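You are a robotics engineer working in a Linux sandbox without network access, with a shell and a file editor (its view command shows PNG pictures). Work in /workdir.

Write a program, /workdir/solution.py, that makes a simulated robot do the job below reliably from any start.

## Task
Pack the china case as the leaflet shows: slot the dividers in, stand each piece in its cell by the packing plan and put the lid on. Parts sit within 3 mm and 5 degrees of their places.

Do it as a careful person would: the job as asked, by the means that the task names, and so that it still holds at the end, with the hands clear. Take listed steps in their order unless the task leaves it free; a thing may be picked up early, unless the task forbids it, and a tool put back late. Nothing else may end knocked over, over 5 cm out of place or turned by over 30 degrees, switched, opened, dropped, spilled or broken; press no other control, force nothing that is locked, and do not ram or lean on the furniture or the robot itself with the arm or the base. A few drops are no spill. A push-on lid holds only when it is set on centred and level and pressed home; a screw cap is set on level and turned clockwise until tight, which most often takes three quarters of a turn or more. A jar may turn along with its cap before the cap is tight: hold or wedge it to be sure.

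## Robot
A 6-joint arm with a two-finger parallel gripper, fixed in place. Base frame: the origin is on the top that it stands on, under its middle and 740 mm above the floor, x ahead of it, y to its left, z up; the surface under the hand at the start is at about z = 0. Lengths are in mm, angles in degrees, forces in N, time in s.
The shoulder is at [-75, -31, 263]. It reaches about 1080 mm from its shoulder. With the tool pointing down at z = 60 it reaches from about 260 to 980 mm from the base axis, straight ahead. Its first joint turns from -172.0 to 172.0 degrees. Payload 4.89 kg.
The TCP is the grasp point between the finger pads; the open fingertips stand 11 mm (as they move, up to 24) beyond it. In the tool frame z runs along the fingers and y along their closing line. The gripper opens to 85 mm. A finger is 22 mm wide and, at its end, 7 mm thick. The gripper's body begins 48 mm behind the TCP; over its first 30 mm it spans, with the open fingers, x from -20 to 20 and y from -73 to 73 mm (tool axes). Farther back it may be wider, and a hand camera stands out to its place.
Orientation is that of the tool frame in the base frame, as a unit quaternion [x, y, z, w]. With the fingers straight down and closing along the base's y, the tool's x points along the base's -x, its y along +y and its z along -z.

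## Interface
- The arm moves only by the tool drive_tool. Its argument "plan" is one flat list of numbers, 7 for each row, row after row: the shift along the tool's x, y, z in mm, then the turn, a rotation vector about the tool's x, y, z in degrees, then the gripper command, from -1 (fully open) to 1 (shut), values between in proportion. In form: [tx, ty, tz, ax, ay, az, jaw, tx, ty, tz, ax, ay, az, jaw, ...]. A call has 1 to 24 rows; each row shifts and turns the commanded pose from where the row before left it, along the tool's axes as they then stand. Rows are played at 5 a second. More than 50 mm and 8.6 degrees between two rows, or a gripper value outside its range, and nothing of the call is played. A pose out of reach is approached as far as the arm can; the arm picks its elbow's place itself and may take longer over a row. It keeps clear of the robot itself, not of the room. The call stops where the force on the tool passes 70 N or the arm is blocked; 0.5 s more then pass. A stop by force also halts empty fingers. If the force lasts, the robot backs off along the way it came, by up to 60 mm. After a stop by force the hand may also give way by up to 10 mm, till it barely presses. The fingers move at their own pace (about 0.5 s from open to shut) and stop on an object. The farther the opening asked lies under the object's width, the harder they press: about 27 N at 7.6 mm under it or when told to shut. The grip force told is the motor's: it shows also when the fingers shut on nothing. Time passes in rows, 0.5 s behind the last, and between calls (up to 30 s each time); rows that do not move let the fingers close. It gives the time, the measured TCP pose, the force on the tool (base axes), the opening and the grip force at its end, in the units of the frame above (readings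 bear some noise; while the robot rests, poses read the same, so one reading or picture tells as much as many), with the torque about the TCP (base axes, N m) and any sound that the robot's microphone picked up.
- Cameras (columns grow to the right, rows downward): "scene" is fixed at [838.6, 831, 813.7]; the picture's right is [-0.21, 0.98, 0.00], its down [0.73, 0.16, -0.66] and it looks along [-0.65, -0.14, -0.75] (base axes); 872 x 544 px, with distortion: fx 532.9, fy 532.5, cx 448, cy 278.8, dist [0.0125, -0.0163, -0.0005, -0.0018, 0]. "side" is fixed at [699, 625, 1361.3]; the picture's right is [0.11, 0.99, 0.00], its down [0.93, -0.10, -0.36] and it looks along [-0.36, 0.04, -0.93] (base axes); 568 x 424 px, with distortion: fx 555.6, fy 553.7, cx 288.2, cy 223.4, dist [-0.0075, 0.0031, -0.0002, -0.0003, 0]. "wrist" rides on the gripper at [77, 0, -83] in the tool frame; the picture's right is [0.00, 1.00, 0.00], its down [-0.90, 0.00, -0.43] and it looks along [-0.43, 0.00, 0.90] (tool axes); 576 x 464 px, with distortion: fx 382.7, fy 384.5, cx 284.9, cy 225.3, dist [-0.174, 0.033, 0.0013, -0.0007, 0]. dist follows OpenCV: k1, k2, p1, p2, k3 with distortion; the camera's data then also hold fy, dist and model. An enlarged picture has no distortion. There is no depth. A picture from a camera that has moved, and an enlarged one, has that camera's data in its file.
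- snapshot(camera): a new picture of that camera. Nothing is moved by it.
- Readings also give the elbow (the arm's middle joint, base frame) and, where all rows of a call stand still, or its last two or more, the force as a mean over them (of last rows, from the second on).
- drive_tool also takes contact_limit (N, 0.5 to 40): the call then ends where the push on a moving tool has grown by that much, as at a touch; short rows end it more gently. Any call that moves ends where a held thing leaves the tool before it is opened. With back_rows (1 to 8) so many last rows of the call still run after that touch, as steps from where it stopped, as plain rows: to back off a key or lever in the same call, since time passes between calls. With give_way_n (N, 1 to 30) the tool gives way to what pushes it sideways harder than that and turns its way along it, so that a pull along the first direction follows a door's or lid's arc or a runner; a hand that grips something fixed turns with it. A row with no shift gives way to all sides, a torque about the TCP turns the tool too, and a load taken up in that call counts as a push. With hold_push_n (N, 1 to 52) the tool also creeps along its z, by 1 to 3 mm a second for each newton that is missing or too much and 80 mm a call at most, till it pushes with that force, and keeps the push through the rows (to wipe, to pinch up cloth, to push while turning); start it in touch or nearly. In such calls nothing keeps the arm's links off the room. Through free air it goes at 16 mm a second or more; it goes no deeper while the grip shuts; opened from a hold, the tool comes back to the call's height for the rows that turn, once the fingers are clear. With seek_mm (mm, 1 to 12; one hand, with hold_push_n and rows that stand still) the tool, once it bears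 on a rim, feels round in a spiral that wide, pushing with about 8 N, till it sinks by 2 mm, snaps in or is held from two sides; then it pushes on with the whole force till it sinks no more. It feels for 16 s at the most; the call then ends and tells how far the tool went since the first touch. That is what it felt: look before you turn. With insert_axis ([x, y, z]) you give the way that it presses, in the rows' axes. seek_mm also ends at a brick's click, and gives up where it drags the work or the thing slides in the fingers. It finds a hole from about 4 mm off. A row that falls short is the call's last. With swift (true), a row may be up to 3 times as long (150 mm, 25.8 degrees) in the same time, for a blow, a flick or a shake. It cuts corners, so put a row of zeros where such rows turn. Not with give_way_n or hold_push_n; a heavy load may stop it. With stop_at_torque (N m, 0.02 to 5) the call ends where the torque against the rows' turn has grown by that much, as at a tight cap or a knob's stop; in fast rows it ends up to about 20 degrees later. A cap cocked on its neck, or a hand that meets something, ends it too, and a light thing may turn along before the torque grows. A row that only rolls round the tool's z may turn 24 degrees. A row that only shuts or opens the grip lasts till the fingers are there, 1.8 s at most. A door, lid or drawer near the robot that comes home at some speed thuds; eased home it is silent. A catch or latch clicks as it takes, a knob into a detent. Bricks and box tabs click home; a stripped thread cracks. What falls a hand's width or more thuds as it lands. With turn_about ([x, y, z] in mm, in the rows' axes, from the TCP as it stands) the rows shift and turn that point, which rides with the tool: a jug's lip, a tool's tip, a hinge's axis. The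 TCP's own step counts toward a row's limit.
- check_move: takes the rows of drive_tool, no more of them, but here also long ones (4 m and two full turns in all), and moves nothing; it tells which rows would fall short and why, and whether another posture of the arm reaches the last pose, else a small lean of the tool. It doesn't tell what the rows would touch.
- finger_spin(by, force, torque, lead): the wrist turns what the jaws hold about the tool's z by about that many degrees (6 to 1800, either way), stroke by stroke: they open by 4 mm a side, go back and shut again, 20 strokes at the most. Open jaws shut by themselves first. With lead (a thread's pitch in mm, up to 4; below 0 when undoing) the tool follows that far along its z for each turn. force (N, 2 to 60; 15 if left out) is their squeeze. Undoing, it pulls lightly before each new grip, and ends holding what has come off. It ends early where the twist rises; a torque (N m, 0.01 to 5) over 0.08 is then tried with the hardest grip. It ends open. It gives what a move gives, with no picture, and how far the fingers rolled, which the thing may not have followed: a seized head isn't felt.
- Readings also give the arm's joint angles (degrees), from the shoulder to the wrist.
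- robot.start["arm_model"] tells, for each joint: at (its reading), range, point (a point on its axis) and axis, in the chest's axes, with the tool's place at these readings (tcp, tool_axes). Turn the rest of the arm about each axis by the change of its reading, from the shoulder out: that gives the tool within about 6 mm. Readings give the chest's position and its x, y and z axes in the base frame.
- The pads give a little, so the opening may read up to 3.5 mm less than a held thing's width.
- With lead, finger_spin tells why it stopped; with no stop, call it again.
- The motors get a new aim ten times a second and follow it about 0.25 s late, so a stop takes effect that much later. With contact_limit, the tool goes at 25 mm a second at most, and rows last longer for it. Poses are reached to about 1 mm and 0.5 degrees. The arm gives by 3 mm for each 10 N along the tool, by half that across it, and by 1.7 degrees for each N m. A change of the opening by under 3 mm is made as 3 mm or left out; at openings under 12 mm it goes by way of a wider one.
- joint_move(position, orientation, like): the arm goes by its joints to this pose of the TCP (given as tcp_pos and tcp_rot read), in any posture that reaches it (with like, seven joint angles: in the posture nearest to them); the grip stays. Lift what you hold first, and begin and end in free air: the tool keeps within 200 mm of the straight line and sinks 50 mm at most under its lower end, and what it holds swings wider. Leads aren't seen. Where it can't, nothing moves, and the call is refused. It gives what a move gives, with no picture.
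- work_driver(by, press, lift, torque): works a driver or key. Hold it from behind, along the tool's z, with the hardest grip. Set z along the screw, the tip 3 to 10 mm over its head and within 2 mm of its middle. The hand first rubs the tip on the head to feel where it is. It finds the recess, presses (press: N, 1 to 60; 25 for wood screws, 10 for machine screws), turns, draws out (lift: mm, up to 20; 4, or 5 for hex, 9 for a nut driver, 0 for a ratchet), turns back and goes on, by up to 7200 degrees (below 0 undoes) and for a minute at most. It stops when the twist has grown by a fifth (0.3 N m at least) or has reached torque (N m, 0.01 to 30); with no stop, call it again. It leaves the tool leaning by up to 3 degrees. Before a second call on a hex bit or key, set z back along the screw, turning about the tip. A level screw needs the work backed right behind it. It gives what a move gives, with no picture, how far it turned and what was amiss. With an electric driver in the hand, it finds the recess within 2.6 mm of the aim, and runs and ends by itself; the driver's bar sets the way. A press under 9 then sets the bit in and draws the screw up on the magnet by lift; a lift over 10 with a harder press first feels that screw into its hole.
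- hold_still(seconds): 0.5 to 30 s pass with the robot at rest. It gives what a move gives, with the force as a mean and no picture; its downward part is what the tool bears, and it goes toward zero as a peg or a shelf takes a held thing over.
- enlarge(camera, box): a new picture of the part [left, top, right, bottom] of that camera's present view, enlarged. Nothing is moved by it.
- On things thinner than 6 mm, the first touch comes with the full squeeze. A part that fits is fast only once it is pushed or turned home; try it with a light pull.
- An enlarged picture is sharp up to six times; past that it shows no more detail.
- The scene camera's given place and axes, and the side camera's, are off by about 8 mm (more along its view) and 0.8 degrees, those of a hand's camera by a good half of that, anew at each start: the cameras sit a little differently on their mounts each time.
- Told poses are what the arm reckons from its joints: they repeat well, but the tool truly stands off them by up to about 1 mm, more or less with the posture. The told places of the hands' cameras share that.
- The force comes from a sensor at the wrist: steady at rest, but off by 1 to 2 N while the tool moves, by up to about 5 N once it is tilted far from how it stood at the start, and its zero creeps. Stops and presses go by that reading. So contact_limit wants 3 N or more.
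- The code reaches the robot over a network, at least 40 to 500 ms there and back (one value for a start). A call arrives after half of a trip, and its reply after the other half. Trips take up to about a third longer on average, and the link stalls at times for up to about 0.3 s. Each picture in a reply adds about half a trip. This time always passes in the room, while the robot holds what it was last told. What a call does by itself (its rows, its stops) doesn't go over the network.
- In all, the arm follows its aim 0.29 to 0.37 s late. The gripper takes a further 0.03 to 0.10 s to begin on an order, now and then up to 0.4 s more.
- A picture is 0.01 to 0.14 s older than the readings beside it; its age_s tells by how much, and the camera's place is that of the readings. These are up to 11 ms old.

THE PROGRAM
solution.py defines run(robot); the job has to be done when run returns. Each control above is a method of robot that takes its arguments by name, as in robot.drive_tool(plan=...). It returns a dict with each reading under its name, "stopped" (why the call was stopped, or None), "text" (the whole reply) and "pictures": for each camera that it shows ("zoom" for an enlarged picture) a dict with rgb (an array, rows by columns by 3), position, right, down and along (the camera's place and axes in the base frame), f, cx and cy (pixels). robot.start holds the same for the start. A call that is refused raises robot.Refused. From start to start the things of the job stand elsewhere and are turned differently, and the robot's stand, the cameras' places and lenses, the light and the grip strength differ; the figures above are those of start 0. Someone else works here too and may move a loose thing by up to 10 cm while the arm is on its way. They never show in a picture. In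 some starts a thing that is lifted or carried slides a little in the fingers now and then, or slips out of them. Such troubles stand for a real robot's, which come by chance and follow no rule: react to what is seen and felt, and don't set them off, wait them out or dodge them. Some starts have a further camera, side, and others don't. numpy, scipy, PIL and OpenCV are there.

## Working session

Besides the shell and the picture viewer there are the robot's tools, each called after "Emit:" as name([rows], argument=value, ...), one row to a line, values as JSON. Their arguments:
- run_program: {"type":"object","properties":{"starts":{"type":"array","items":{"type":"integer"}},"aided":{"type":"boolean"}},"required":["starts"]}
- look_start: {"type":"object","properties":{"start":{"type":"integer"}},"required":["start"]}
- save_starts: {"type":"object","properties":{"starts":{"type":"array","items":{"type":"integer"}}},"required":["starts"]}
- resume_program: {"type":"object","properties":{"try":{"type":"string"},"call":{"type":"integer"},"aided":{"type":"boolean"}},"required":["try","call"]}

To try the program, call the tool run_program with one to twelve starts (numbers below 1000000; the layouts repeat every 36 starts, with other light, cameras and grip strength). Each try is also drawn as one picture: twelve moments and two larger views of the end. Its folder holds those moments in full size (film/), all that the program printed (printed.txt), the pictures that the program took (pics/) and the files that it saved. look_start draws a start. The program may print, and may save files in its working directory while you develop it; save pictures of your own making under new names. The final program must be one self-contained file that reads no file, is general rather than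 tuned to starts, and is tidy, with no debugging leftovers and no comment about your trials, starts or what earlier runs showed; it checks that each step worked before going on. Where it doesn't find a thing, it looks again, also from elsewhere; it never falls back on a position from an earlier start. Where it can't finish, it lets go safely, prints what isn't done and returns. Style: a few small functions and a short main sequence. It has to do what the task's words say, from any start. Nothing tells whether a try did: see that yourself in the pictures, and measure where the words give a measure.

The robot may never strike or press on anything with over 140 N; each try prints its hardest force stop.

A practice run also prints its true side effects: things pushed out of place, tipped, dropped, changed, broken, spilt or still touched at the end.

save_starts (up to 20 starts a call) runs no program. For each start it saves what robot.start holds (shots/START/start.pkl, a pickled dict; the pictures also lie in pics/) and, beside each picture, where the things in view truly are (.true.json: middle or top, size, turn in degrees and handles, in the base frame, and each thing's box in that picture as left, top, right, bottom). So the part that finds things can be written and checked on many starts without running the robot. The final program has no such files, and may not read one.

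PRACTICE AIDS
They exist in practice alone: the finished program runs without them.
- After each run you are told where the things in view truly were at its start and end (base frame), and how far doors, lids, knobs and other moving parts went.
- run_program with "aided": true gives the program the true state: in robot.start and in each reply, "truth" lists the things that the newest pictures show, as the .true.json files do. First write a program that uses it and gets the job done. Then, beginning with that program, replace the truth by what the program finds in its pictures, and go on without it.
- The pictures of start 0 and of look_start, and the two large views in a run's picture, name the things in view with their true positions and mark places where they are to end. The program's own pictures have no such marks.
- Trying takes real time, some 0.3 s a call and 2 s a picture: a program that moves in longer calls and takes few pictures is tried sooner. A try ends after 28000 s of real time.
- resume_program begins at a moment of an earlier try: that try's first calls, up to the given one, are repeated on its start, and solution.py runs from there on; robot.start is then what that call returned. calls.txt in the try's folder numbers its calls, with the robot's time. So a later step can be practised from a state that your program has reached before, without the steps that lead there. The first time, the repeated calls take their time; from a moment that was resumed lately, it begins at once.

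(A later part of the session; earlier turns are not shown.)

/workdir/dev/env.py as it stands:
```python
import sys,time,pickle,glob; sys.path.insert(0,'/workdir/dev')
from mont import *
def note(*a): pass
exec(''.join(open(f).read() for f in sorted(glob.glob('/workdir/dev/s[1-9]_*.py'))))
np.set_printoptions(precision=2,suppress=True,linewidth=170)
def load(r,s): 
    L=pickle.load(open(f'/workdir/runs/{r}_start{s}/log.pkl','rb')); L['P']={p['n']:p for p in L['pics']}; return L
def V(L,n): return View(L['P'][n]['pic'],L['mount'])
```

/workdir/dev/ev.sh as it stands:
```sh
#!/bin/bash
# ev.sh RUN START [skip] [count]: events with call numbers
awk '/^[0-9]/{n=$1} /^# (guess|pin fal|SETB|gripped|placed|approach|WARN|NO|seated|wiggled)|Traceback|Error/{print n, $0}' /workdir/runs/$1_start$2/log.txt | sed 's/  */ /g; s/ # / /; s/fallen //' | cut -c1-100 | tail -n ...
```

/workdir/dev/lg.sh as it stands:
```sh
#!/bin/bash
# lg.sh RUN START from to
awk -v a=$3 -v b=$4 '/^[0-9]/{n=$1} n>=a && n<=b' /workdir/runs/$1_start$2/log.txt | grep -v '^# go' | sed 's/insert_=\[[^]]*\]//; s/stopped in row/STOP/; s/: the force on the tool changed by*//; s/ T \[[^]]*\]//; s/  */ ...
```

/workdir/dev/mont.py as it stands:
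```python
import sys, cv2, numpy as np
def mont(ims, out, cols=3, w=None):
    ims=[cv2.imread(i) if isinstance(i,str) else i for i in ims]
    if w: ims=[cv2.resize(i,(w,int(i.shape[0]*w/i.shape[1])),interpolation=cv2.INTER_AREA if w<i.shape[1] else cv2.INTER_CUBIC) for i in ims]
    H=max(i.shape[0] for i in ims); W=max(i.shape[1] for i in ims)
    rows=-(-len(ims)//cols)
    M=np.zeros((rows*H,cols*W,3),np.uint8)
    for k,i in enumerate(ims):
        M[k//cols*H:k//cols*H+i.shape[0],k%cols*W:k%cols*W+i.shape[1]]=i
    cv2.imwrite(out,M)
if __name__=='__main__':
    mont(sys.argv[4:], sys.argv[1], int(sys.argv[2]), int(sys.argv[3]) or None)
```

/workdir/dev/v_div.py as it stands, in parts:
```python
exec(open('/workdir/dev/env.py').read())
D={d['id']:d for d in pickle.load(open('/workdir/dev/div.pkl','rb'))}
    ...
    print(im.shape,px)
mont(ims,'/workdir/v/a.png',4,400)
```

Emit:
run_program(starts=[1008,1009,1011,1012,1013,1020,1024,1030,1031,1033,1018,1026], aided=true)

```text
start 1008: the program ran to its end; ended at 829 s after 571 calls; force stops 0; side effects: none; picture: runs/026_start1008/film.png
truly, at the start (base frame, mm): china case middle [216.0, 609.0, 25.0], turned 21.0 degrees; long divider middle [-112.0, 492.0, 26.0], turned 47.0 degrees; short divider middle [-110.0, 391.0, 26.0], turned 47.0 degrees; short divider middle [-11.0, 499.0, 26.0], turned 47.0 degrees; short divider middle [-86.0, 469.0, 26.0], turned 47.0 degrees; egg cup middle [431.0, 762.0, 31.0], turned -52.0 degrees; egg cup middle [463.0, 902.0, 31.0], turned -154.0 degrees; egg cup middle [390.0, 708.0, 31.0], turned 134.0 degrees; egg cup middle [311.0, 931.0, 31.0], turned -59.0 degrees; cordial cup middle [354.0, 818.0, 32.0], turned -110.0 degrees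; cordial cup middle [529.0, 834.0, 32.0], turned -7.0 degrees; salt shaker middle [65.0, 776.0, 33.0], turned -26.0 degrees; pepper shaker middle [176.0, 841.0, 33.0], turned 147.0 degrees; china case lid middle [93.0, 326.0, 33.0], turned 53.0 degrees; divider rack middle [-86.0, 469.0, 9.0], turned 47.0 degrees; leaflet middle [-183.0, 749.0, 133.0], turned 45.0 degrees
truly, at the end (base frame, mm): china case middle [217.0, 609.0, 25.0], turned 21.0 degrees; long divider middle [217.0, 609.0, 29.0], turned 21.0 degrees; short divider middle [165.0, 589.0, 29.0], turned 111.0 degrees; short divider middle [269.0, 629.0, 29.0], turned 110.0 degrees; short divider middle [217.0, 610.0, 29.0], turned 111.0 degrees; egg cup middle [286.0, 664.0, 39.0], turned -93.0 degrees; egg cup middle [130.0, 607.0, 39.0], turned 119.0 degrees; egg cup middle [201.0, 574.0, 39.0], turned 94.0 degrees; egg cup middle [234.0, 646.0, 39.0], turned -122.0 degrees; cordial cup middle [253.0, 593.0, 40.0], turned -20.0 degrees; cordial cup middle [148.0, 554.0, 40.0], turned -47.0 degrees; salt shaker middle [305.0, 613.0, 41.0], turned -70.0 degrees; pepper shaker middle [181.0, 626.0, 41.0], turned 106.0 degrees; china case lid middle [218.0, 610.0, 73.0], turned 21.0 degrees

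start 1009: the program ran to its end; ended at 764 s after 685 calls; force stops 0; side effects: none; picture: runs/026_start1009/film.png
truly, at the start (base frame, mm): china case middle [542.0, -221.0, 25.0], turned -48.0 degrees; long divider middle [542.0, 48.0, 26.0], turned -50.0 degrees; short divider middle [441.0, 60.0, 26.0], turned -50.0 degrees; short divider middle [535.0, -52.0, 26.0], turned -50.0 degrees; short divider middle [515.0, 26.0, 26.0], turned -50.0 degrees; egg cup middle [663.0, -111.0, 31.0], turned -85.0 degrees; egg cup middle [642.0, -519.0, 31.0], turned -30.0 degrees; egg cup middle [766.0, -291.0, 31.0], turned 85.0 degrees; egg cup middle [752.0, -150.0, 31.0], turned -65.0 degrees; cordial cup middle [479.0, -379.0, 32.0], turned -37.0 degrees; cordial cup middle [913.0, -406.0, 32.0], turned -143.0 degrees; salt shaker middle [750.0, -460.0, 33.0], turned 139.0 degrees; pepper shaker middle [445.0, -469.0, 33.0], turned -177.0 degrees; china case lid middle [284.0, -14.0, 33.0], turned -41.0 degrees
truly, at the end (base frame, mm): china case middle [542.0, -222.0, 25.0], turned -48.0 degrees; long divider middle [541.0, -222.0, 29.0], turned 132.0 degrees; short divider middle [504.0, -181.0, 29.0], turned -138.0 degrees; short divider middle [579.0, -264.0, 29.0], turned -138.0 degrees; short divider middle [541.0, -223.0, 29.0], turned -138.0 degrees; egg cup middle [681.0, -119.0, 31.0], turned -104.0 degrees; egg cup middle [642.0, -519.0, 31.0], turned -30.0 degrees; egg cup middle [581.0, -224.0, 39.0], turned 45.0 degrees; egg cup middle [597.0, -121.0, 20.0], turned 162.0 degrees; cordial cup middle [479.0, -379.0, 32.0], turned -37.0 degrees; cordial cup middle [913.0, -406.0, 32.0], turned -143.0 degrees; salt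 shaker middle [750.0, -460.0, 33.0], turned 139.0 degrees; pepper shaker middle [445.0, -469.0, 33.0], turned -177.0 degrees; china case lid middle [284.0, -14.0, 33.0], turned -41.0 degrees; divider rack middle [515.0, 26.0, 9.0], turned -50.0 degrees; leaflet middle [645.0, 199.0, 133.0], turned -49.0 degrees
Stopped, as something is in the way at the yellow egg cup. Not done: yellow egg cup, blue egg cup, blue egg cup, pepper shaker, salt shaker, cordial cup, cordial cup, lid.

start 1011: the program ran to its end; ended at 752 s after 595 calls; force stops 0; side effects: none; picture: runs/026_start1011/film.png
truly, at the start (base frame, mm): china case middle [590.0, -160.0, 25.0], turned 41.0 degrees; long divider middle [549.0, 143.0, 26.0], turned -52.0 degrees; short divider middle [449.0, 157.0, 26.0], turned -52.0 degrees; short divider middle [539.0, 43.0, 26.0], turned -52.0 degrees; short divider middle [521.0, 122.0, 26.0], turned -52.0 degrees; egg cup middle [895.0, -209.0, 31.0], turned -78.0 degrees; egg cup middle [808.0, -639.0, 31.0], turned 176.0 degrees; egg cup middle [723.0, -529.0, 31.0], turned 168.0 degrees; egg cup middle [1055.0, -330.0, 31.0], turned -158.0 degrees; cordial cup middle [795.0, -394.0, 32.0], turned 42.0 degrees; cordial cup middle [814.0, -496.0, 32.0], turned -75.0 degrees; salt shaker middle [915.0, -486.0, 33.0], turned 41.0 degrees; pepper shaker middle [762.0, -328.0, 33.0], turned 115.0 degrees; china case lid middle [375.0, -41.0, 33.0], turned -21.0 degrees; divider rack middle [521.0, 122.0, 9.0], turned -52.0 degrees
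truly, at the end (base frame, mm): china case middle [592.0, -159.0, 25.0], turned 42.0 degrees; long divider middle [592.0, -159.0, 29.0], turned -138.0 degrees; short divider middle [550.0, -196.0, 29.0], turned 132.0 degrees; short divider middle [634.0, -122.0, 29.0], turned 132.0 degrees; short divider middle [592.0, -159.0, 29.0], turned 132.0 degrees; egg cup middle [636.0, -82.0, 39.0], turned -120.0 degrees; egg cup middle [511.0, -192.0, 39.0], turned 135.0 degrees; egg cup middle [594.0, -120.0, 39.0], turned 125.0 degrees; egg cup middle [589.0, -198.0, 39.0], turned -147.0 degrees; cordial cup middle [632.0, -161.0, 40.0], turned 1.0 degrees; cordial cup middle [549.0, -235.0, 40.0], turned -116.0 degrees; salt shaker middle [674.0, -123.0, 41.0], turned -24.0 degrees; pepper shaker middle [552.0, -156.0, 41.0], turned 74.0 degrees; china case lid middle [593.0, -159.0, 73.0], turned 42.0 degrees; divider rack middle [521.0, 122.0, 9.0], turned -52.0 degrees

start 1012: the program ran to its end; ended at 804 s after 609 calls; force stops 0; side effects: none; picture: runs/026_start1012/film.png
truly, at the start (base frame, mm): china case middle [390.0, -418.0, 25.0], turned 3.0 degrees; long divider middle [508.0, -150.0, 26.0], turned -83.0 degrees; short divider middle [430.0, -86.0, 26.0], turned -83.0 degrees; short divider middle [447.0, -231.0, 26.0], turned -83.0 degrees; short divider middle [473.0, -154.0, 26.0], turned -83.0 degrees; egg cup middle [328.0, -787.0, 31.0], turned -23.0 degrees; egg cup middle [246.0, -894.0, 31.0], turned -26.0 degrees; egg cup middle [200.0, -493.0, 31.0], turned 171.0 degrees; egg cup middle [222.0, -755.0, 31.0], turned -16.0 degrees; cordial cup middle [181.0, -597.0, 32.0], turned 111.0 degrees; cordial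 cup middle [85.0, -439.0, 32.0], turned 77.0 degrees; salt shaker middle [548.0, -567.0, 33.0], turned -85.0 degrees; pepper shaker middle [278.0, -603.0, 33.0], turned 154.0 degrees; china case lid middle [311.0, -147.0, 33.0], turned -95.0 degrees
truly, at the end (base frame, mm): china case middle [390.0, -418.0, 25.0], turned 3.0 degrees; long divider middle [390.0, -419.0, 29.0], turned 3.0 degrees; short divider middle [334.0, -421.0, 29.0], turned 93.0 degrees; short divider middle [446.0, -416.0, 29.0], turned -87.0 degrees; short divider middle [390.0, -419.0, 29.0], turned 93.0 degrees; egg cup middle [473.0, -387.0, 39.0], turned -64.0 degrees; egg cup middle [305.0, -395.0, 39.0], turned -67.0 degrees; egg cup middle [363.0, -447.0, 39.0], turned -149.0 degrees; egg cup middle [417.0, -389.0, 39.0], turned -61.0 degrees; cordial cup middle [307.0, -450.0, 40.0], turned 152.0 degrees; cordial cup middle [419.0, -445.0, 40.0], turned 37.0 degrees; salt shaker middle [475.0, -441.0, 41.0], turned -130.0 degrees; pepper shaker middle [361.0, -391.0, 41.0], turned 113.0 degrees; china case lid middle [391.0, -419.0, 73.0], turned -177.0 degrees; leaflet middle [663.0, -270.0, 133.0], turned -90.0 degrees; divider rack middle [472.0, -154.0, 9.0], turned -83.0 degrees

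start 1013: the program ran to its end; ended at 861 s after 562 calls; force stops 0; side effects: none; picture: runs/026_start1013/film.png
truly, at the start (base frame, mm): china case middle [577.0, -242.0, 25.0], turned -160.0 degrees; long divider middle [552.0, 106.0, 26.0], turned -71.0 degrees; short divider middle [462.0, 152.0, 26.0], turned -71.0 degrees; short divider middle [509.0, 14.0, 26.0], turned -71.0 degrees; short divider middle [519.0, 94.0, 26.0], turned -71.0 degrees; egg cup middle [746.0, -344.0, 31.0], turned 4.0 degrees; egg cup middle [899.0, -210.0, 31.0], turned -112.0 degrees; egg cup middle [822.0, -395.0, 31.0], turned 115.0 degrees; egg cup middle [916.0, -486.0, 31.0], turned -2.0 degrees; cordial cup middle [999.0, -427.0, 32.0], turned -76.0 degrees; cordial cup middle [917.0, -314.0, 32.0], turned 97.0 degrees; salt shaker middle [575.0, -481.0, 33.0], turned -141.0 degrees; pepper shaker middle [800.0, -156.0, 33.0], turned 63.0 degrees; china case lid middle [315.0, -120.0, 33.0], turned -28.0 degrees; leaflet middle [768.0, 159.0, 133.0], turned -46.0 degrees; divider rack middle [519.0, 94.0, 9.0], turned -71.0 degrees
truly, at the end (base frame, mm): china case middle [577.0, -242.0, 25.0], turned -160.0 degrees; long divider middle [577.0, -242.0, 29.0], turned -160.0 degrees; short divider middle [629.0, -223.0, 29.0], turned -69.0 degrees; short divider middle [577.0, -242.0, 29.0], turned -70.0 degrees; short divider middle [525.0, -263.0, 29.0], turned -69.0 degrees; egg cup middle [666.0, -238.0, 39.0], turned -39.0 degrees; egg cup middle [508.0, -297.0, 39.0], turned -152.0 degrees; egg cup middle [593.0, -206.0, 39.0], turned 73.0 degrees; egg cup middle [561.0, -277.0, 39.0], turned 32.0 degrees; cordial cup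 middle [646.0, -186.0, 40.0], turned -12.0 degrees; cordial cup middle [541.0, -225.0, 40.0], turned 111.0 degrees; salt shaker middle [489.0, -245.0, 41.0], turned 178.0 degrees; pepper shaker middle [614.0, -258.0, 41.0], turned 23.0 degrees; china case lid middle [578.0, -243.0, 73.0], turned 20.0 degrees

start 1020: the program ran to its end; ended at 727 s after 534 calls; force stops 0; side effects: none; picture: runs/026_start1020/film.png
truly, at the start (base frame, mm): china case middle [700.0, -192.0, 25.0], turned -117.0 degrees; long divider middle [493.0, 76.0, 26.0], turned -43.0 degrees; short divider middle [392.0, 74.0, 26.0], turned -43.0 degrees; short divider middle [499.0, -25.0, 26.0], turned -43.0 degrees; short divider middle [469.0, 50.0, 26.0], turned -43.0 degrees; egg cup middle [842.0, -266.0, 31.0], turned -60.0 degrees; egg cup middle [963.0, -517.0, 31.0], turned -38.0 degrees; egg cup middle [940.0, -213.0, 31.0], turned -43.0 degrees; egg cup middle [720.0, -549.0, 31.0], turned -87.0 degrees; cordial cup middle [746.0, -388.0, 32.0], turned -109.0 degrees; cordial cup middle [909.0, -357.0, 32.0], turned 61.0 degrees; salt shaker middle [1029.0, -316.0, 33.0], turned -129.0 degrees; pepper shaker middle [683.0, -456.0, 33.0], turned 84.0 degrees; china case lid middle [347.0, -79.0, 33.0], turned 150.0 degrees; leaflet middle [774.0, 143.0, 133.0], turned -44.0 degrees; divider rack middle [469.0, 50.0, 9.0], turned -43.0 degrees
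truly, at the end (base frame, mm): china case middle [700.0, -192.0, 25.0], turned -117.0 degrees; long divider middle [700.0, -192.0, 29.0], turned -117.0 degrees; short divider middle [726.0, -142.0, 29.0], turned 153.0 degrees; short divider middle [675.0, -242.0, 29.0], turned 153.0 degrees; short divider middle [701.0, -192.0, 29.0], turned 153.0 degrees; egg cup middle [686.0, -279.0, 39.0], turned -101.0 degrees; egg cup middle [762.0, -130.0, 39.0], turned -8.0 degrees; egg cup middle [687.0, -154.0, 39.0], turned -3.0 degrees; egg cup middle [711.0, -229.0, 39.0], turned -126.0 degrees; cordial cup middle [713.0, -105.0, 40.0], turned -149.0 degrees; cordial cup middle [664.0, -204.0, 40.0], turned 42.0 degrees; salt shaker middle [637.0, -254.0, 41.0], turned -109.0 degrees; pepper shaker middle [737.0, -181.0, 41.0], turned 43.0 degrees; china case lid middle [700.0, -193.0, 73.0], turned 63.0 degrees; leaflet middle [774.0, 143.0, 133.0], turned -44.0 degrees

start 1024: the program ran to its end; ended at 1358 s after 868 calls; force stops 0; side effects: none; picture: runs/026_start1024/film.png
truly, at the start (base frame, mm): china case middle [585.0, -261.0, 25.0], turned -179.0 degrees; long divider middle [854.0, -426.0, 26.0], turned 155.0 degrees; short divider middle [950.0, -393.0, 26.0], turned 155.0 degrees; short divider middle [817.0, -332.0, 26.0], turned 155.0 degrees; short divider middle [869.0, -394.0, 26.0], turned 155.0 degrees; egg cup middle [652.0, -142.0, 31.0], turned 159.0 degrees; egg cup middle [323.0, -311.0, 31.0], turned -99.0 degrees; egg cup middle [188.0, -274.0, 31.0], turned -117.0 degrees; egg cup middle [447.0, -454.0, 31.0], turned 136.0 degrees; cordial cup middle [478.0, -100.0, 32.0], turned -175.0 degrees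; cordial cup middle [250.0, -17.0, 32.0], turned -59.0 degrees; salt shaker middle [251.0, -397.0, 33.0], turned 39.0 degrees; pepper shaker middle [137.0, -370.0, 33.0], turned 164.0 degrees; china case lid middle [901.0, -99.0, 33.0], turned 176.0 degrees
truly, at the end (base frame, mm): china case middle [586.0, -260.0, 25.0], turned -179.0 degrees; long divider middle [586.0, -261.0, 29.0], turned -179.0 degrees; short divider middle [530.0, -261.0, 29.0], turned 91.0 degrees; short divider middle [642.0, -260.0, 29.0], turned 91.0 degrees; short divider middle [586.0, -261.0, 29.0], turned 90.0 degrees; egg cup middle [670.0, -287.0, 39.0], turned 117.0 degrees; egg cup middle [502.0, -290.0, 39.0], turned -137.0 degrees; egg cup middle [558.0, -288.0, 39.0], turned -165.0 degrees; egg cup middle [614.0, -231.0, 39.0], turned 95.0 degrees; cordial cup middle [558.0, -233.0, 40.0], turned 144.0 degrees; cordial cup middle [670.0, -231.0, 40.0], turned -49.0 degrees; salt shaker middle [501.0, -232.0, 41.0], turned -2.0 degrees; pepper shaker middle [614.0, -287.0, 41.0], turned -60.0 degrees; china case lid middle [586.0, -260.0, 73.0], turned -179.0 degrees; divider rack middle [871.0, -389.0, 9.0], turned 155.0 degrees

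start 1030: the program ran to its end; ended at 784 s after 554 calls; force stops 0; side effects: none; picture: runs/026_start1030/film.png
truly, at the start (base frame, mm): china case middle [691.0, 165.0, 25.0], turned -46.0 degrees; long divider middle [929.0, 245.0, 26.0], turned -148.0 degrees; short divider middle [955.0, 343.0, 26.0], turned -148.0 degrees; short divider middle [830.0, 267.0, 26.0], turned -148.0 degrees; short divider middle [911.0, 275.0, 26.0], turned -148.0 degrees; egg cup middle [420.0, 38.0, 31.0], turned -50.0 degrees; egg cup middle [423.0, -299.0, 31.0], turned -105.0 degrees; egg cup middle [229.0, -64.0, 31.0], turned -80.0 degrees; egg cup middle [330.0, 68.0, 31.0], turned 75.0 degrees; cordial cup middle [499.0, -59.0, 32.0], turned -91.0 degrees; cordial cup middle [552.0, 112.0, 32.0], turned 47.0 degrees; salt shaker middle [272.0, -158.0, 33.0], turned -37.0 degrees; pepper shaker middle [589.0, 24.0, 33.0], turned -45.0 degrees; china case lid middle [768.0, 462.0, 33.0], turned -161.0 degrees; packing plan middle [647.0, -137.0, 113.0], turned -141.0 degrees; leaflet middle [987.0, 62.0, 133.0], turned -135.0 degrees
truly, at the end (base frame, mm): china case middle [693.0, 165.0, 25.0], turned -46.0 degrees; long divider middle [693.0, 166.0, 29.0], turned 134.0 degrees; short divider middle [732.0, 125.0, 29.0], turned -136.0 degrees; short divider middle [654.0, 205.0, 29.0], turned -136.0 degrees; short divider middle [693.0, 165.0, 29.0], turned -136.0 degrees; egg cup middle [770.0, 124.0, 39.0], turned -91.0 degrees; egg cup middle [653.0, 244.0, 39.0], turned -97.0 degrees; egg cup middle [733.0, 164.0, 39.0], turned -89.0 degrees; egg cup middle [653.0, 166.0, 39.0], turned 35.0 degrees; cordial cup middle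 [614.0, 206.0, 40.0], turned -138.0 degrees; cordial cup middle [692.0, 125.0, 40.0], turned 6.0 degrees; salt shaker middle [731.0, 85.0, 41.0], turned -45.0 degrees; pepper shaker middle [693.0, 205.0, 41.0], turned -86.0 degrees; china case lid middle [694.0, 165.0, 73.0], turned 134.0 degrees; leaflet middle [987.0, 62.0, 133.0], turned -135.0 degrees; packing plan middle [647.0, -137.0, 113.0], turned -141.0 degrees

start 1031: the program ran to its end; ended at 756 s after 547 calls; force stops 0; side effects: none; picture: runs/026_start1031/film.png
truly, at the start (base frame, mm): china case middle [548.0, -309.0, 25.0], turned 107.0 degrees; long divider middle [567.0, 49.0, 26.0], turned -48.0 degrees; short divider middle [466.0, 57.0, 26.0], turned -48.0 degrees; short divider middle [563.0, -52.0, 26.0], turned -48.0 degrees; short divider middle [541.0, 26.0, 26.0], turned -48.0 degrees; egg cup middle [746.0, -264.0, 31.0], turned -2.0 degrees; egg cup middle [883.0, -301.0, 31.0], turned -52.0 degrees; egg cup middle [988.0, -428.0, 31.0], turned 28.0 degrees; egg cup middle [859.0, -404.0, 31.0], turned 63.0 degrees; cordial cup middle [698.0, -492.0, 32.0], turned -79.0 degrees; cordial cup middle [822.0, -545.0, 32.0], turned -118.0 degrees; salt shaker middle [797.0, -353.0, 33.0], turned 104.0 degrees; pepper shaker middle [704.0, -149.0, 33.0], turned -171.0 degrees; china case lid middle [385.0, -52.0, 33.0], turned -41.0 degrees; divider rack middle [541.0, 26.0, 9.0], turned -48.0 degrees; leaflet middle [710.0, 106.0, 133.0], turned -47.0 degrees
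truly, at the end (base frame, mm): china case middle [548.0, -309.0, 25.0], turned 107.0 degrees; long divider middle [548.0, -309.0, 29.0], turned -73.0 degrees; short divider middle [565.0, -363.0, 29.0], turned 18.0 degrees; short divider middle [532.0, -256.0, 29.0], turned 17.0 degrees; short divider middle [548.0, -310.0, 29.0], turned 17.0 degrees; egg cup middle [496.0, -238.0, 39.0], turned -43.0 degrees; egg cup middle [545.0, -397.0, 39.0], turned -94.0 degrees; egg cup middle [512.0, -291.0, 39.0], turned 102.0 degrees; egg cup middle [582.0, -328.0, 39.0], turned 43.0 degrees; cordial cup middle [566.0, -275.0, 40.0], turned -120.0 degrees; cordial cup middle [600.0, -382.0, 40.0], turned -173.0 degrees; salt shaker middle [550.0, -221.0, 41.0], turned 63.0 degrees; pepper shaker middle [530.0, -344.0, 41.0], turned 147.0 degrees; china case lid middle [548.0, -310.0, 73.0], turned -73.0 degrees

start 1033: the program ran to its end; ended at 798 s after 524 calls; force stops 0; side effects: none; picture: runs/026_start1033/film.png
truly, at the start (base frame, mm): china case middle [617.0, -220.0, 25.0], turned -45.0 degrees; long divider middle [484.0, 96.0, 26.0], turned -44.0 degrees; short divider middle [383.0, 95.0, 26.0], turned -44.0 degrees; short divider middle [489.0, -5.0, 26.0], turned -44.0 degrees; short divider middle [460.0, 70.0, 26.0], turned -44.0 degrees; egg cup middle [867.0, -324.0, 31.0], turned 91.0 degrees; egg cup middle [565.0, -547.0, 31.0], turned -166.0 degrees; egg cup middle [695.0, -597.0, 31.0], turned -112.0 degrees; egg cup middle [534.0, -472.0, 31.0], turned 14.0 degrees; cordial cup middle [741.0, -453.0, 32.0], turned -88.0 degrees; cordial cup middle [540.0, -354.0, 32.0], turned 1.0 degrees; salt shaker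 middle [930.0, -573.0, 33.0], turned -45.0 degrees; pepper shaker middle [1010.0, -379.0, 33.0], turned -92.0 degrees; china case lid middle [347.0, -84.0, 33.0], turned -51.0 degrees; leaflet middle [698.0, 100.0, 133.0], turned -50.0 degrees
truly, at the end (base frame, mm): china case middle [617.0, -220.0, 25.0], turned -45.0 degrees; long divider middle [618.0, -219.0, 29.0], turned 135.0 degrees; short divider middle [579.0, -180.0, 29.0], turned 45.0 degrees; short divider middle [658.0, -259.0, 29.0], turned 45.0 degrees; short divider middle [618.0, -220.0, 29.0], turned 45.0 degrees; egg cup middle [696.0, -258.0, 39.0], turned 50.0 degrees; egg cup middle [578.0, -140.0, 39.0], turned 153.0 degrees; egg cup middle [578.0, -219.0, 39.0], turned -154.0 degrees; egg cup middle [656.0, -220.0, 39.0], turned -27.0 degrees; cordial cup middle [539.0, -180.0, 40.0], turned -128.0 degrees; cordial cup middle [617.0, -259.0, 40.0], turned -41.0 degrees; salt shaker middle [657.0, -300.0, 41.0], turned -31.0 degrees; pepper shaker middle [619.0, -179.0, 41.0], turned -73.0 degrees; china case lid middle [618.0, -219.0, 73.0], turned 135.0 degrees; leaflet middle [698.0, 100.0, 133.0], turned -50.0 degrees

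start 1018: the program ran to its end; ended at 643 s after 548 calls; force stops 0; side effects: none; picture: runs/026_start1018/film.png
truly, at the start (base frame, mm): china case middle [593.0, -168.0, 25.0], turned -41.0 degrees; long divider middle [484.0, 165.0, 26.0], turned -46.0 degrees; short divider middle [383.0, 169.0, 26.0], turned -46.0 degrees; short divider middle [484.0, 63.0, 26.0], turned -46.0 degrees; short divider middle [459.0, 140.0, 26.0], turned -46.0 degrees; egg cup middle [962.0, -295.0, 31.0], turned 172.0 degrees; egg cup middle [911.0, -444.0, 31.0], turned -41.0 degrees; egg cup middle [819.0, -513.0, 31.0], turned -107.0 degrees; egg cup middle [1054.0, -324.0, 31.0], turned -172.0 degrees; cordial cup middle [685.0, -402.0, 32.0], turned -52.0 degrees; cordial cup middle [598.0, -354.0, 32.0], turned 67.0 degrees; salt shaker middle [851.0, -317.0, 33.0], turned 164.0 degrees; pepper shaker middle [428.0, -193.0, 33.0], turned 110.0 degrees; china case lid middle [349.0, -24.0, 33.0], turned -37.0 degrees
truly, at the end (base frame, mm): china case middle [590.0, -166.0, 25.0], turned -41.0 degrees; long divider middle [590.0, -166.0, 29.0], turned 139.0 degrees; short divider middle [547.0, -129.0, 29.0], turned -131.0 degrees; short divider middle [633.0, -203.0, 29.0], turned -131.0 degrees; short divider middle [590.0, -165.0, 29.0], turned -131.0 degrees; egg cup middle [671.0, -199.0, 39.0], turned 143.0 degrees; egg cup middle [546.0, -90.0, 39.0], turned -58.0 degrees; egg cup middle [551.0, -168.0, 39.0], turned -97.0 degrees; egg cup middle [629.0, -163.0, 39.0], turned -138.0 degrees; cordial cup middle [508.0, -131.0, 40.0], turned -93.0 degrees; cordial cup middle [594.0, -206.0, 40.0], turned 27.0 degrees; salt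 shaker middle [637.0, -242.0, 41.0], turned 122.0 degrees; pepper shaker middle [587.0, -126.0, 41.0], turned 69.0 degrees; china case lid middle [590.0, -165.0, 73.0], turned -40.0 degrees; leaflet middle [737.0, 176.0, 133.0], turned -42.0 degrees

start 1026: the program ran to its end; ended at 785 s after 594 calls; force stops 0; side effects: none; picture: runs/026_start1026/film.png
truly, at the start (base frame, mm): china case middle [629.0, -244.0, 25.0], turned -69.0 degrees; long divider middle [531.0, 112.0, 26.0], turned -45.0 degrees; short divider middle [430.0, 114.0, 26.0], turned -45.0 degrees; short divider middle [532.0, 10.0, 26.0], turned -45.0 degrees; short divider middle [506.0, 87.0, 26.0], turned -45.0 degrees; egg cup middle [895.0, -433.0, 31.0], turned 25.0 degrees; egg cup middle [518.0, -425.0, 31.0], turned -28.0 degrees; egg cup middle [803.0, -582.0, 31.0], turned 20.0 degrees; egg cup middle [897.0, -339.0, 31.0], turned -50.0 degrees; cordial cup middle [996.0, -361.0, 32.0], turned 155.0 degrees; cordial cup middle [745.0, -433.0, 32.0], turned -35.0 degrees; salt shaker middle [849.0, -222.0, 33.0], turned -39.0 degrees; pepper shaker middle [808.0, -328.0, 33.0], turned 93.0 degrees; china case lid middle [307.0, -142.0, 33.0], turned -19.0 degrees
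truly, at the end (base frame, mm): china case middle [628.0, -246.0, 25.0], turned -69.0 degrees; long divider middle [629.0, -246.0, 29.0], turned -69.0 degrees; short divider middle [608.0, -194.0, 29.0], turned 21.0 degrees; short divider middle [649.0, -298.0, 29.0], turned 21.0 degrees; short divider middle [629.0, -246.0, 29.0], turned 21.0 degrees; egg cup middle [684.0, -316.0, 39.0], turned 87.0 degrees; egg cup middle [624.0, -157.0, 39.0], turned -68.0 degrees; egg cup middle [665.0, -261.0, 39.0], turned -39.0 degrees; egg cup middle [592.0, -229.0, 39.0], turned -57.0 degrees; cordial cup middle [611.0, -281.0, 40.0], turned -148.0 degrees; cordial cup middle [571.0, -178.0, 40.0], turned 21.0 degrees; salt shaker middle [632.0, -335.0, 41.0], turned 10.0 degrees; pepper shaker middle [645.0, -210.0, 41.0], turned 142.0 degrees; china case lid middle [628.0, -247.0, 73.0], turned -69.0 degrees
```

```bash
cd /workdir; python3 dev/ver.py 026
```

```text
1008 n8+4 piece 2.4 div 1.0 lid 1.4 z73 tilt 0 | 446:cordial cup is no longer there
1009 n8+4 piece 325.8 div 1.4 lid 331.4 z33 tilt 87 | 277:arm was stopped on its way, or lost its load; 345:thing is in the way at the yellow egg cup; 412:thing is in the way at the yellow egg cup; 479:thing is in the way at the yellow egg cup; 546:thing is in the way at the yellow egg cup; 613:thing is in the way at the yellow egg cup
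1011 n8+4 piece 2.4 div 0.6 lid 1.0 z73 tilt 0 | 536:fingers missed the lid
1012 n8+4 piece 1.5 div 1.0 lid 1.4 z73 tilt 0 | 353:blue egg cup SLIP; 457:salt shaker is no longer there
1013 n8+4 piece 1.7 div 1.9 lid 1.4 z73 tilt 0 | 162:short divider SLIP; 296:yellow egg cup is no longer there
1018 n8+4 piece 2.0 div 1.0 lid 1.0 z73 tilt 0 | 
1020 n8+4 piece 1.7 div 1.0 lid 1.0 z73 tilt 0 | 
1024 n8+4 piece 1.6 div 1.0 lid 0.0 z73 tilt 0 | 169:short divider SLIP; 417:pepper shaker SLIP; 550:pepper shaker SLIP; 624:pepper shaker SLIP
1026 n8+4 piece 1.6 div 1.0 lid 1.0 z73 tilt 0 | 79:long divider SLIP
1030 n8+4 piece 2.0 div 1.0 lid 1.0 z73 tilt 0 | 
1031 n8+4 piece 1.3 div 1.0 lid 1.0 z73 tilt 0 | 
1033 n8+4 piece 2.4 div 1.6 lid 1.4 z73 tilt 0 | 
```

```bash
cd /workdir; dev/lg.sh 026 1009 272 278 | grep -v pic;  dev/ev.sh 026 1009 | awk '$1>277' | grep -v guess | head -22; dev/lg.sh 026 1009 341 345;  python3 - <<'EOF'
exec(open('/workdir/dev/env.py').read())
L=load('026',1009); ims=[]
for lo,hi in ((277,290),(332,345),(400,412),(670,700)):
    p=[p for p in L['pics'] if lo<p['n']<hi and p['camera']=='wrist'][-1 if lo>280 else 0]
    im=p['pic']['rgb'][...,::-1].copy(); cv2.putText(im,str(p['n']),(5,25),0,.9,(0,255,255),2); ims.append(im)
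mont(ims[:4],'/workdir/v/a.png',4,430)
EOF
```

```text
272 t336 r1 [ 752.2 -150.1 69.1] h38.2 F [0.0, -0.3, 0.8] o 43.3 | egg cup [ -0.1 0.2 -38.1] yaw 77 tilt 0
# gripped yellow egg cup
273 t338 r6 [ 751.9 -149.9 170. ] h37.7 F [0.1, -0.4, -0.3] o 43.3 | egg cup [ 0.6 0.7 -38. ] yaw 76 tilt 1
277 t340 r7 [ 551.8 -188.9 169. ] h2.2 F [0.6, -0.3, 0.5] o 0.0 STOP 7: the held thing left the tool; th heard: thud 
# SETBACK the arm was stopped on its way, or lost its load
278 t341 r1 [ 551.8 -189.1 169.1] h2.2 F [0.5, -0.2, 0.4] o 0.0 
337 pin yellow egg cup [1.39 1.37 0.9 ] [ 596.9 -121.3 74.3]
338 WARN tight [2.]
338 approach [606. -97. 34.] [74. 0. 12.]
345 SETBACK something is in the way at the yellow egg cup
404 pin yellow egg cup [1.31 1.35 0.86] [ 597. -121.1 74.4]
405 WARN tight [2.]
405 approach [606. -97. 34.] [254. 0. -12.]
412 SETBACK something is in the way at the yellow egg cup
471 pin yellow egg cup [ 1.37 1.37 -0.22] [ 596.7 -120.9 74.5]
472 WARN tight [1.]
472 approach [605. -99. 34.] [255. -10. -12.]
479 SETBACK something is in the way at the yellow egg cup
538 pin yellow egg cup [1.31 1.35 0.9 ] [ 597. -121. 74.6]
539 WARN tight [1.]
539 approach [606. -99. 34.] [75. 10. 12.]
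546 SETBACK something is in the way at the yellow egg cup
605 pin yellow egg cup [1.38 1.4 0.83] [ 596.9 -121. 74.5]
606 WARN tight [-0.]
606 approach [607. -95. 34.] [ 74. -10. 12.]
613 SETBACK something is in the way at the yellow egg cup
672 pin yellow egg cup [1.43 1.41 0.81] [ 596.8 -120.8 74.5]
673 WARN tight [-0.]
342 t402 r11 [605.8 -96.4 170.2] h74.5 F [-0.8, -0.6, 0.9] o 60.1 
343 t403 r3 [606.7 -97.7 85.8] h74.2 F [-0.5, 0.3, 5.8] o 60.5 
344 t404 r1 [606.6 -96.6 78.5] h74.3 F [-1.2, -0.1, 4.3] o 61.9 
345 t406 r9 contact=4 [606. -97.2 64.9] h74.3 F [-1.6, 0.1, 3.9] o 64.0 STOP 5 
# SETBACK something is in the way at the yellow egg cup
```

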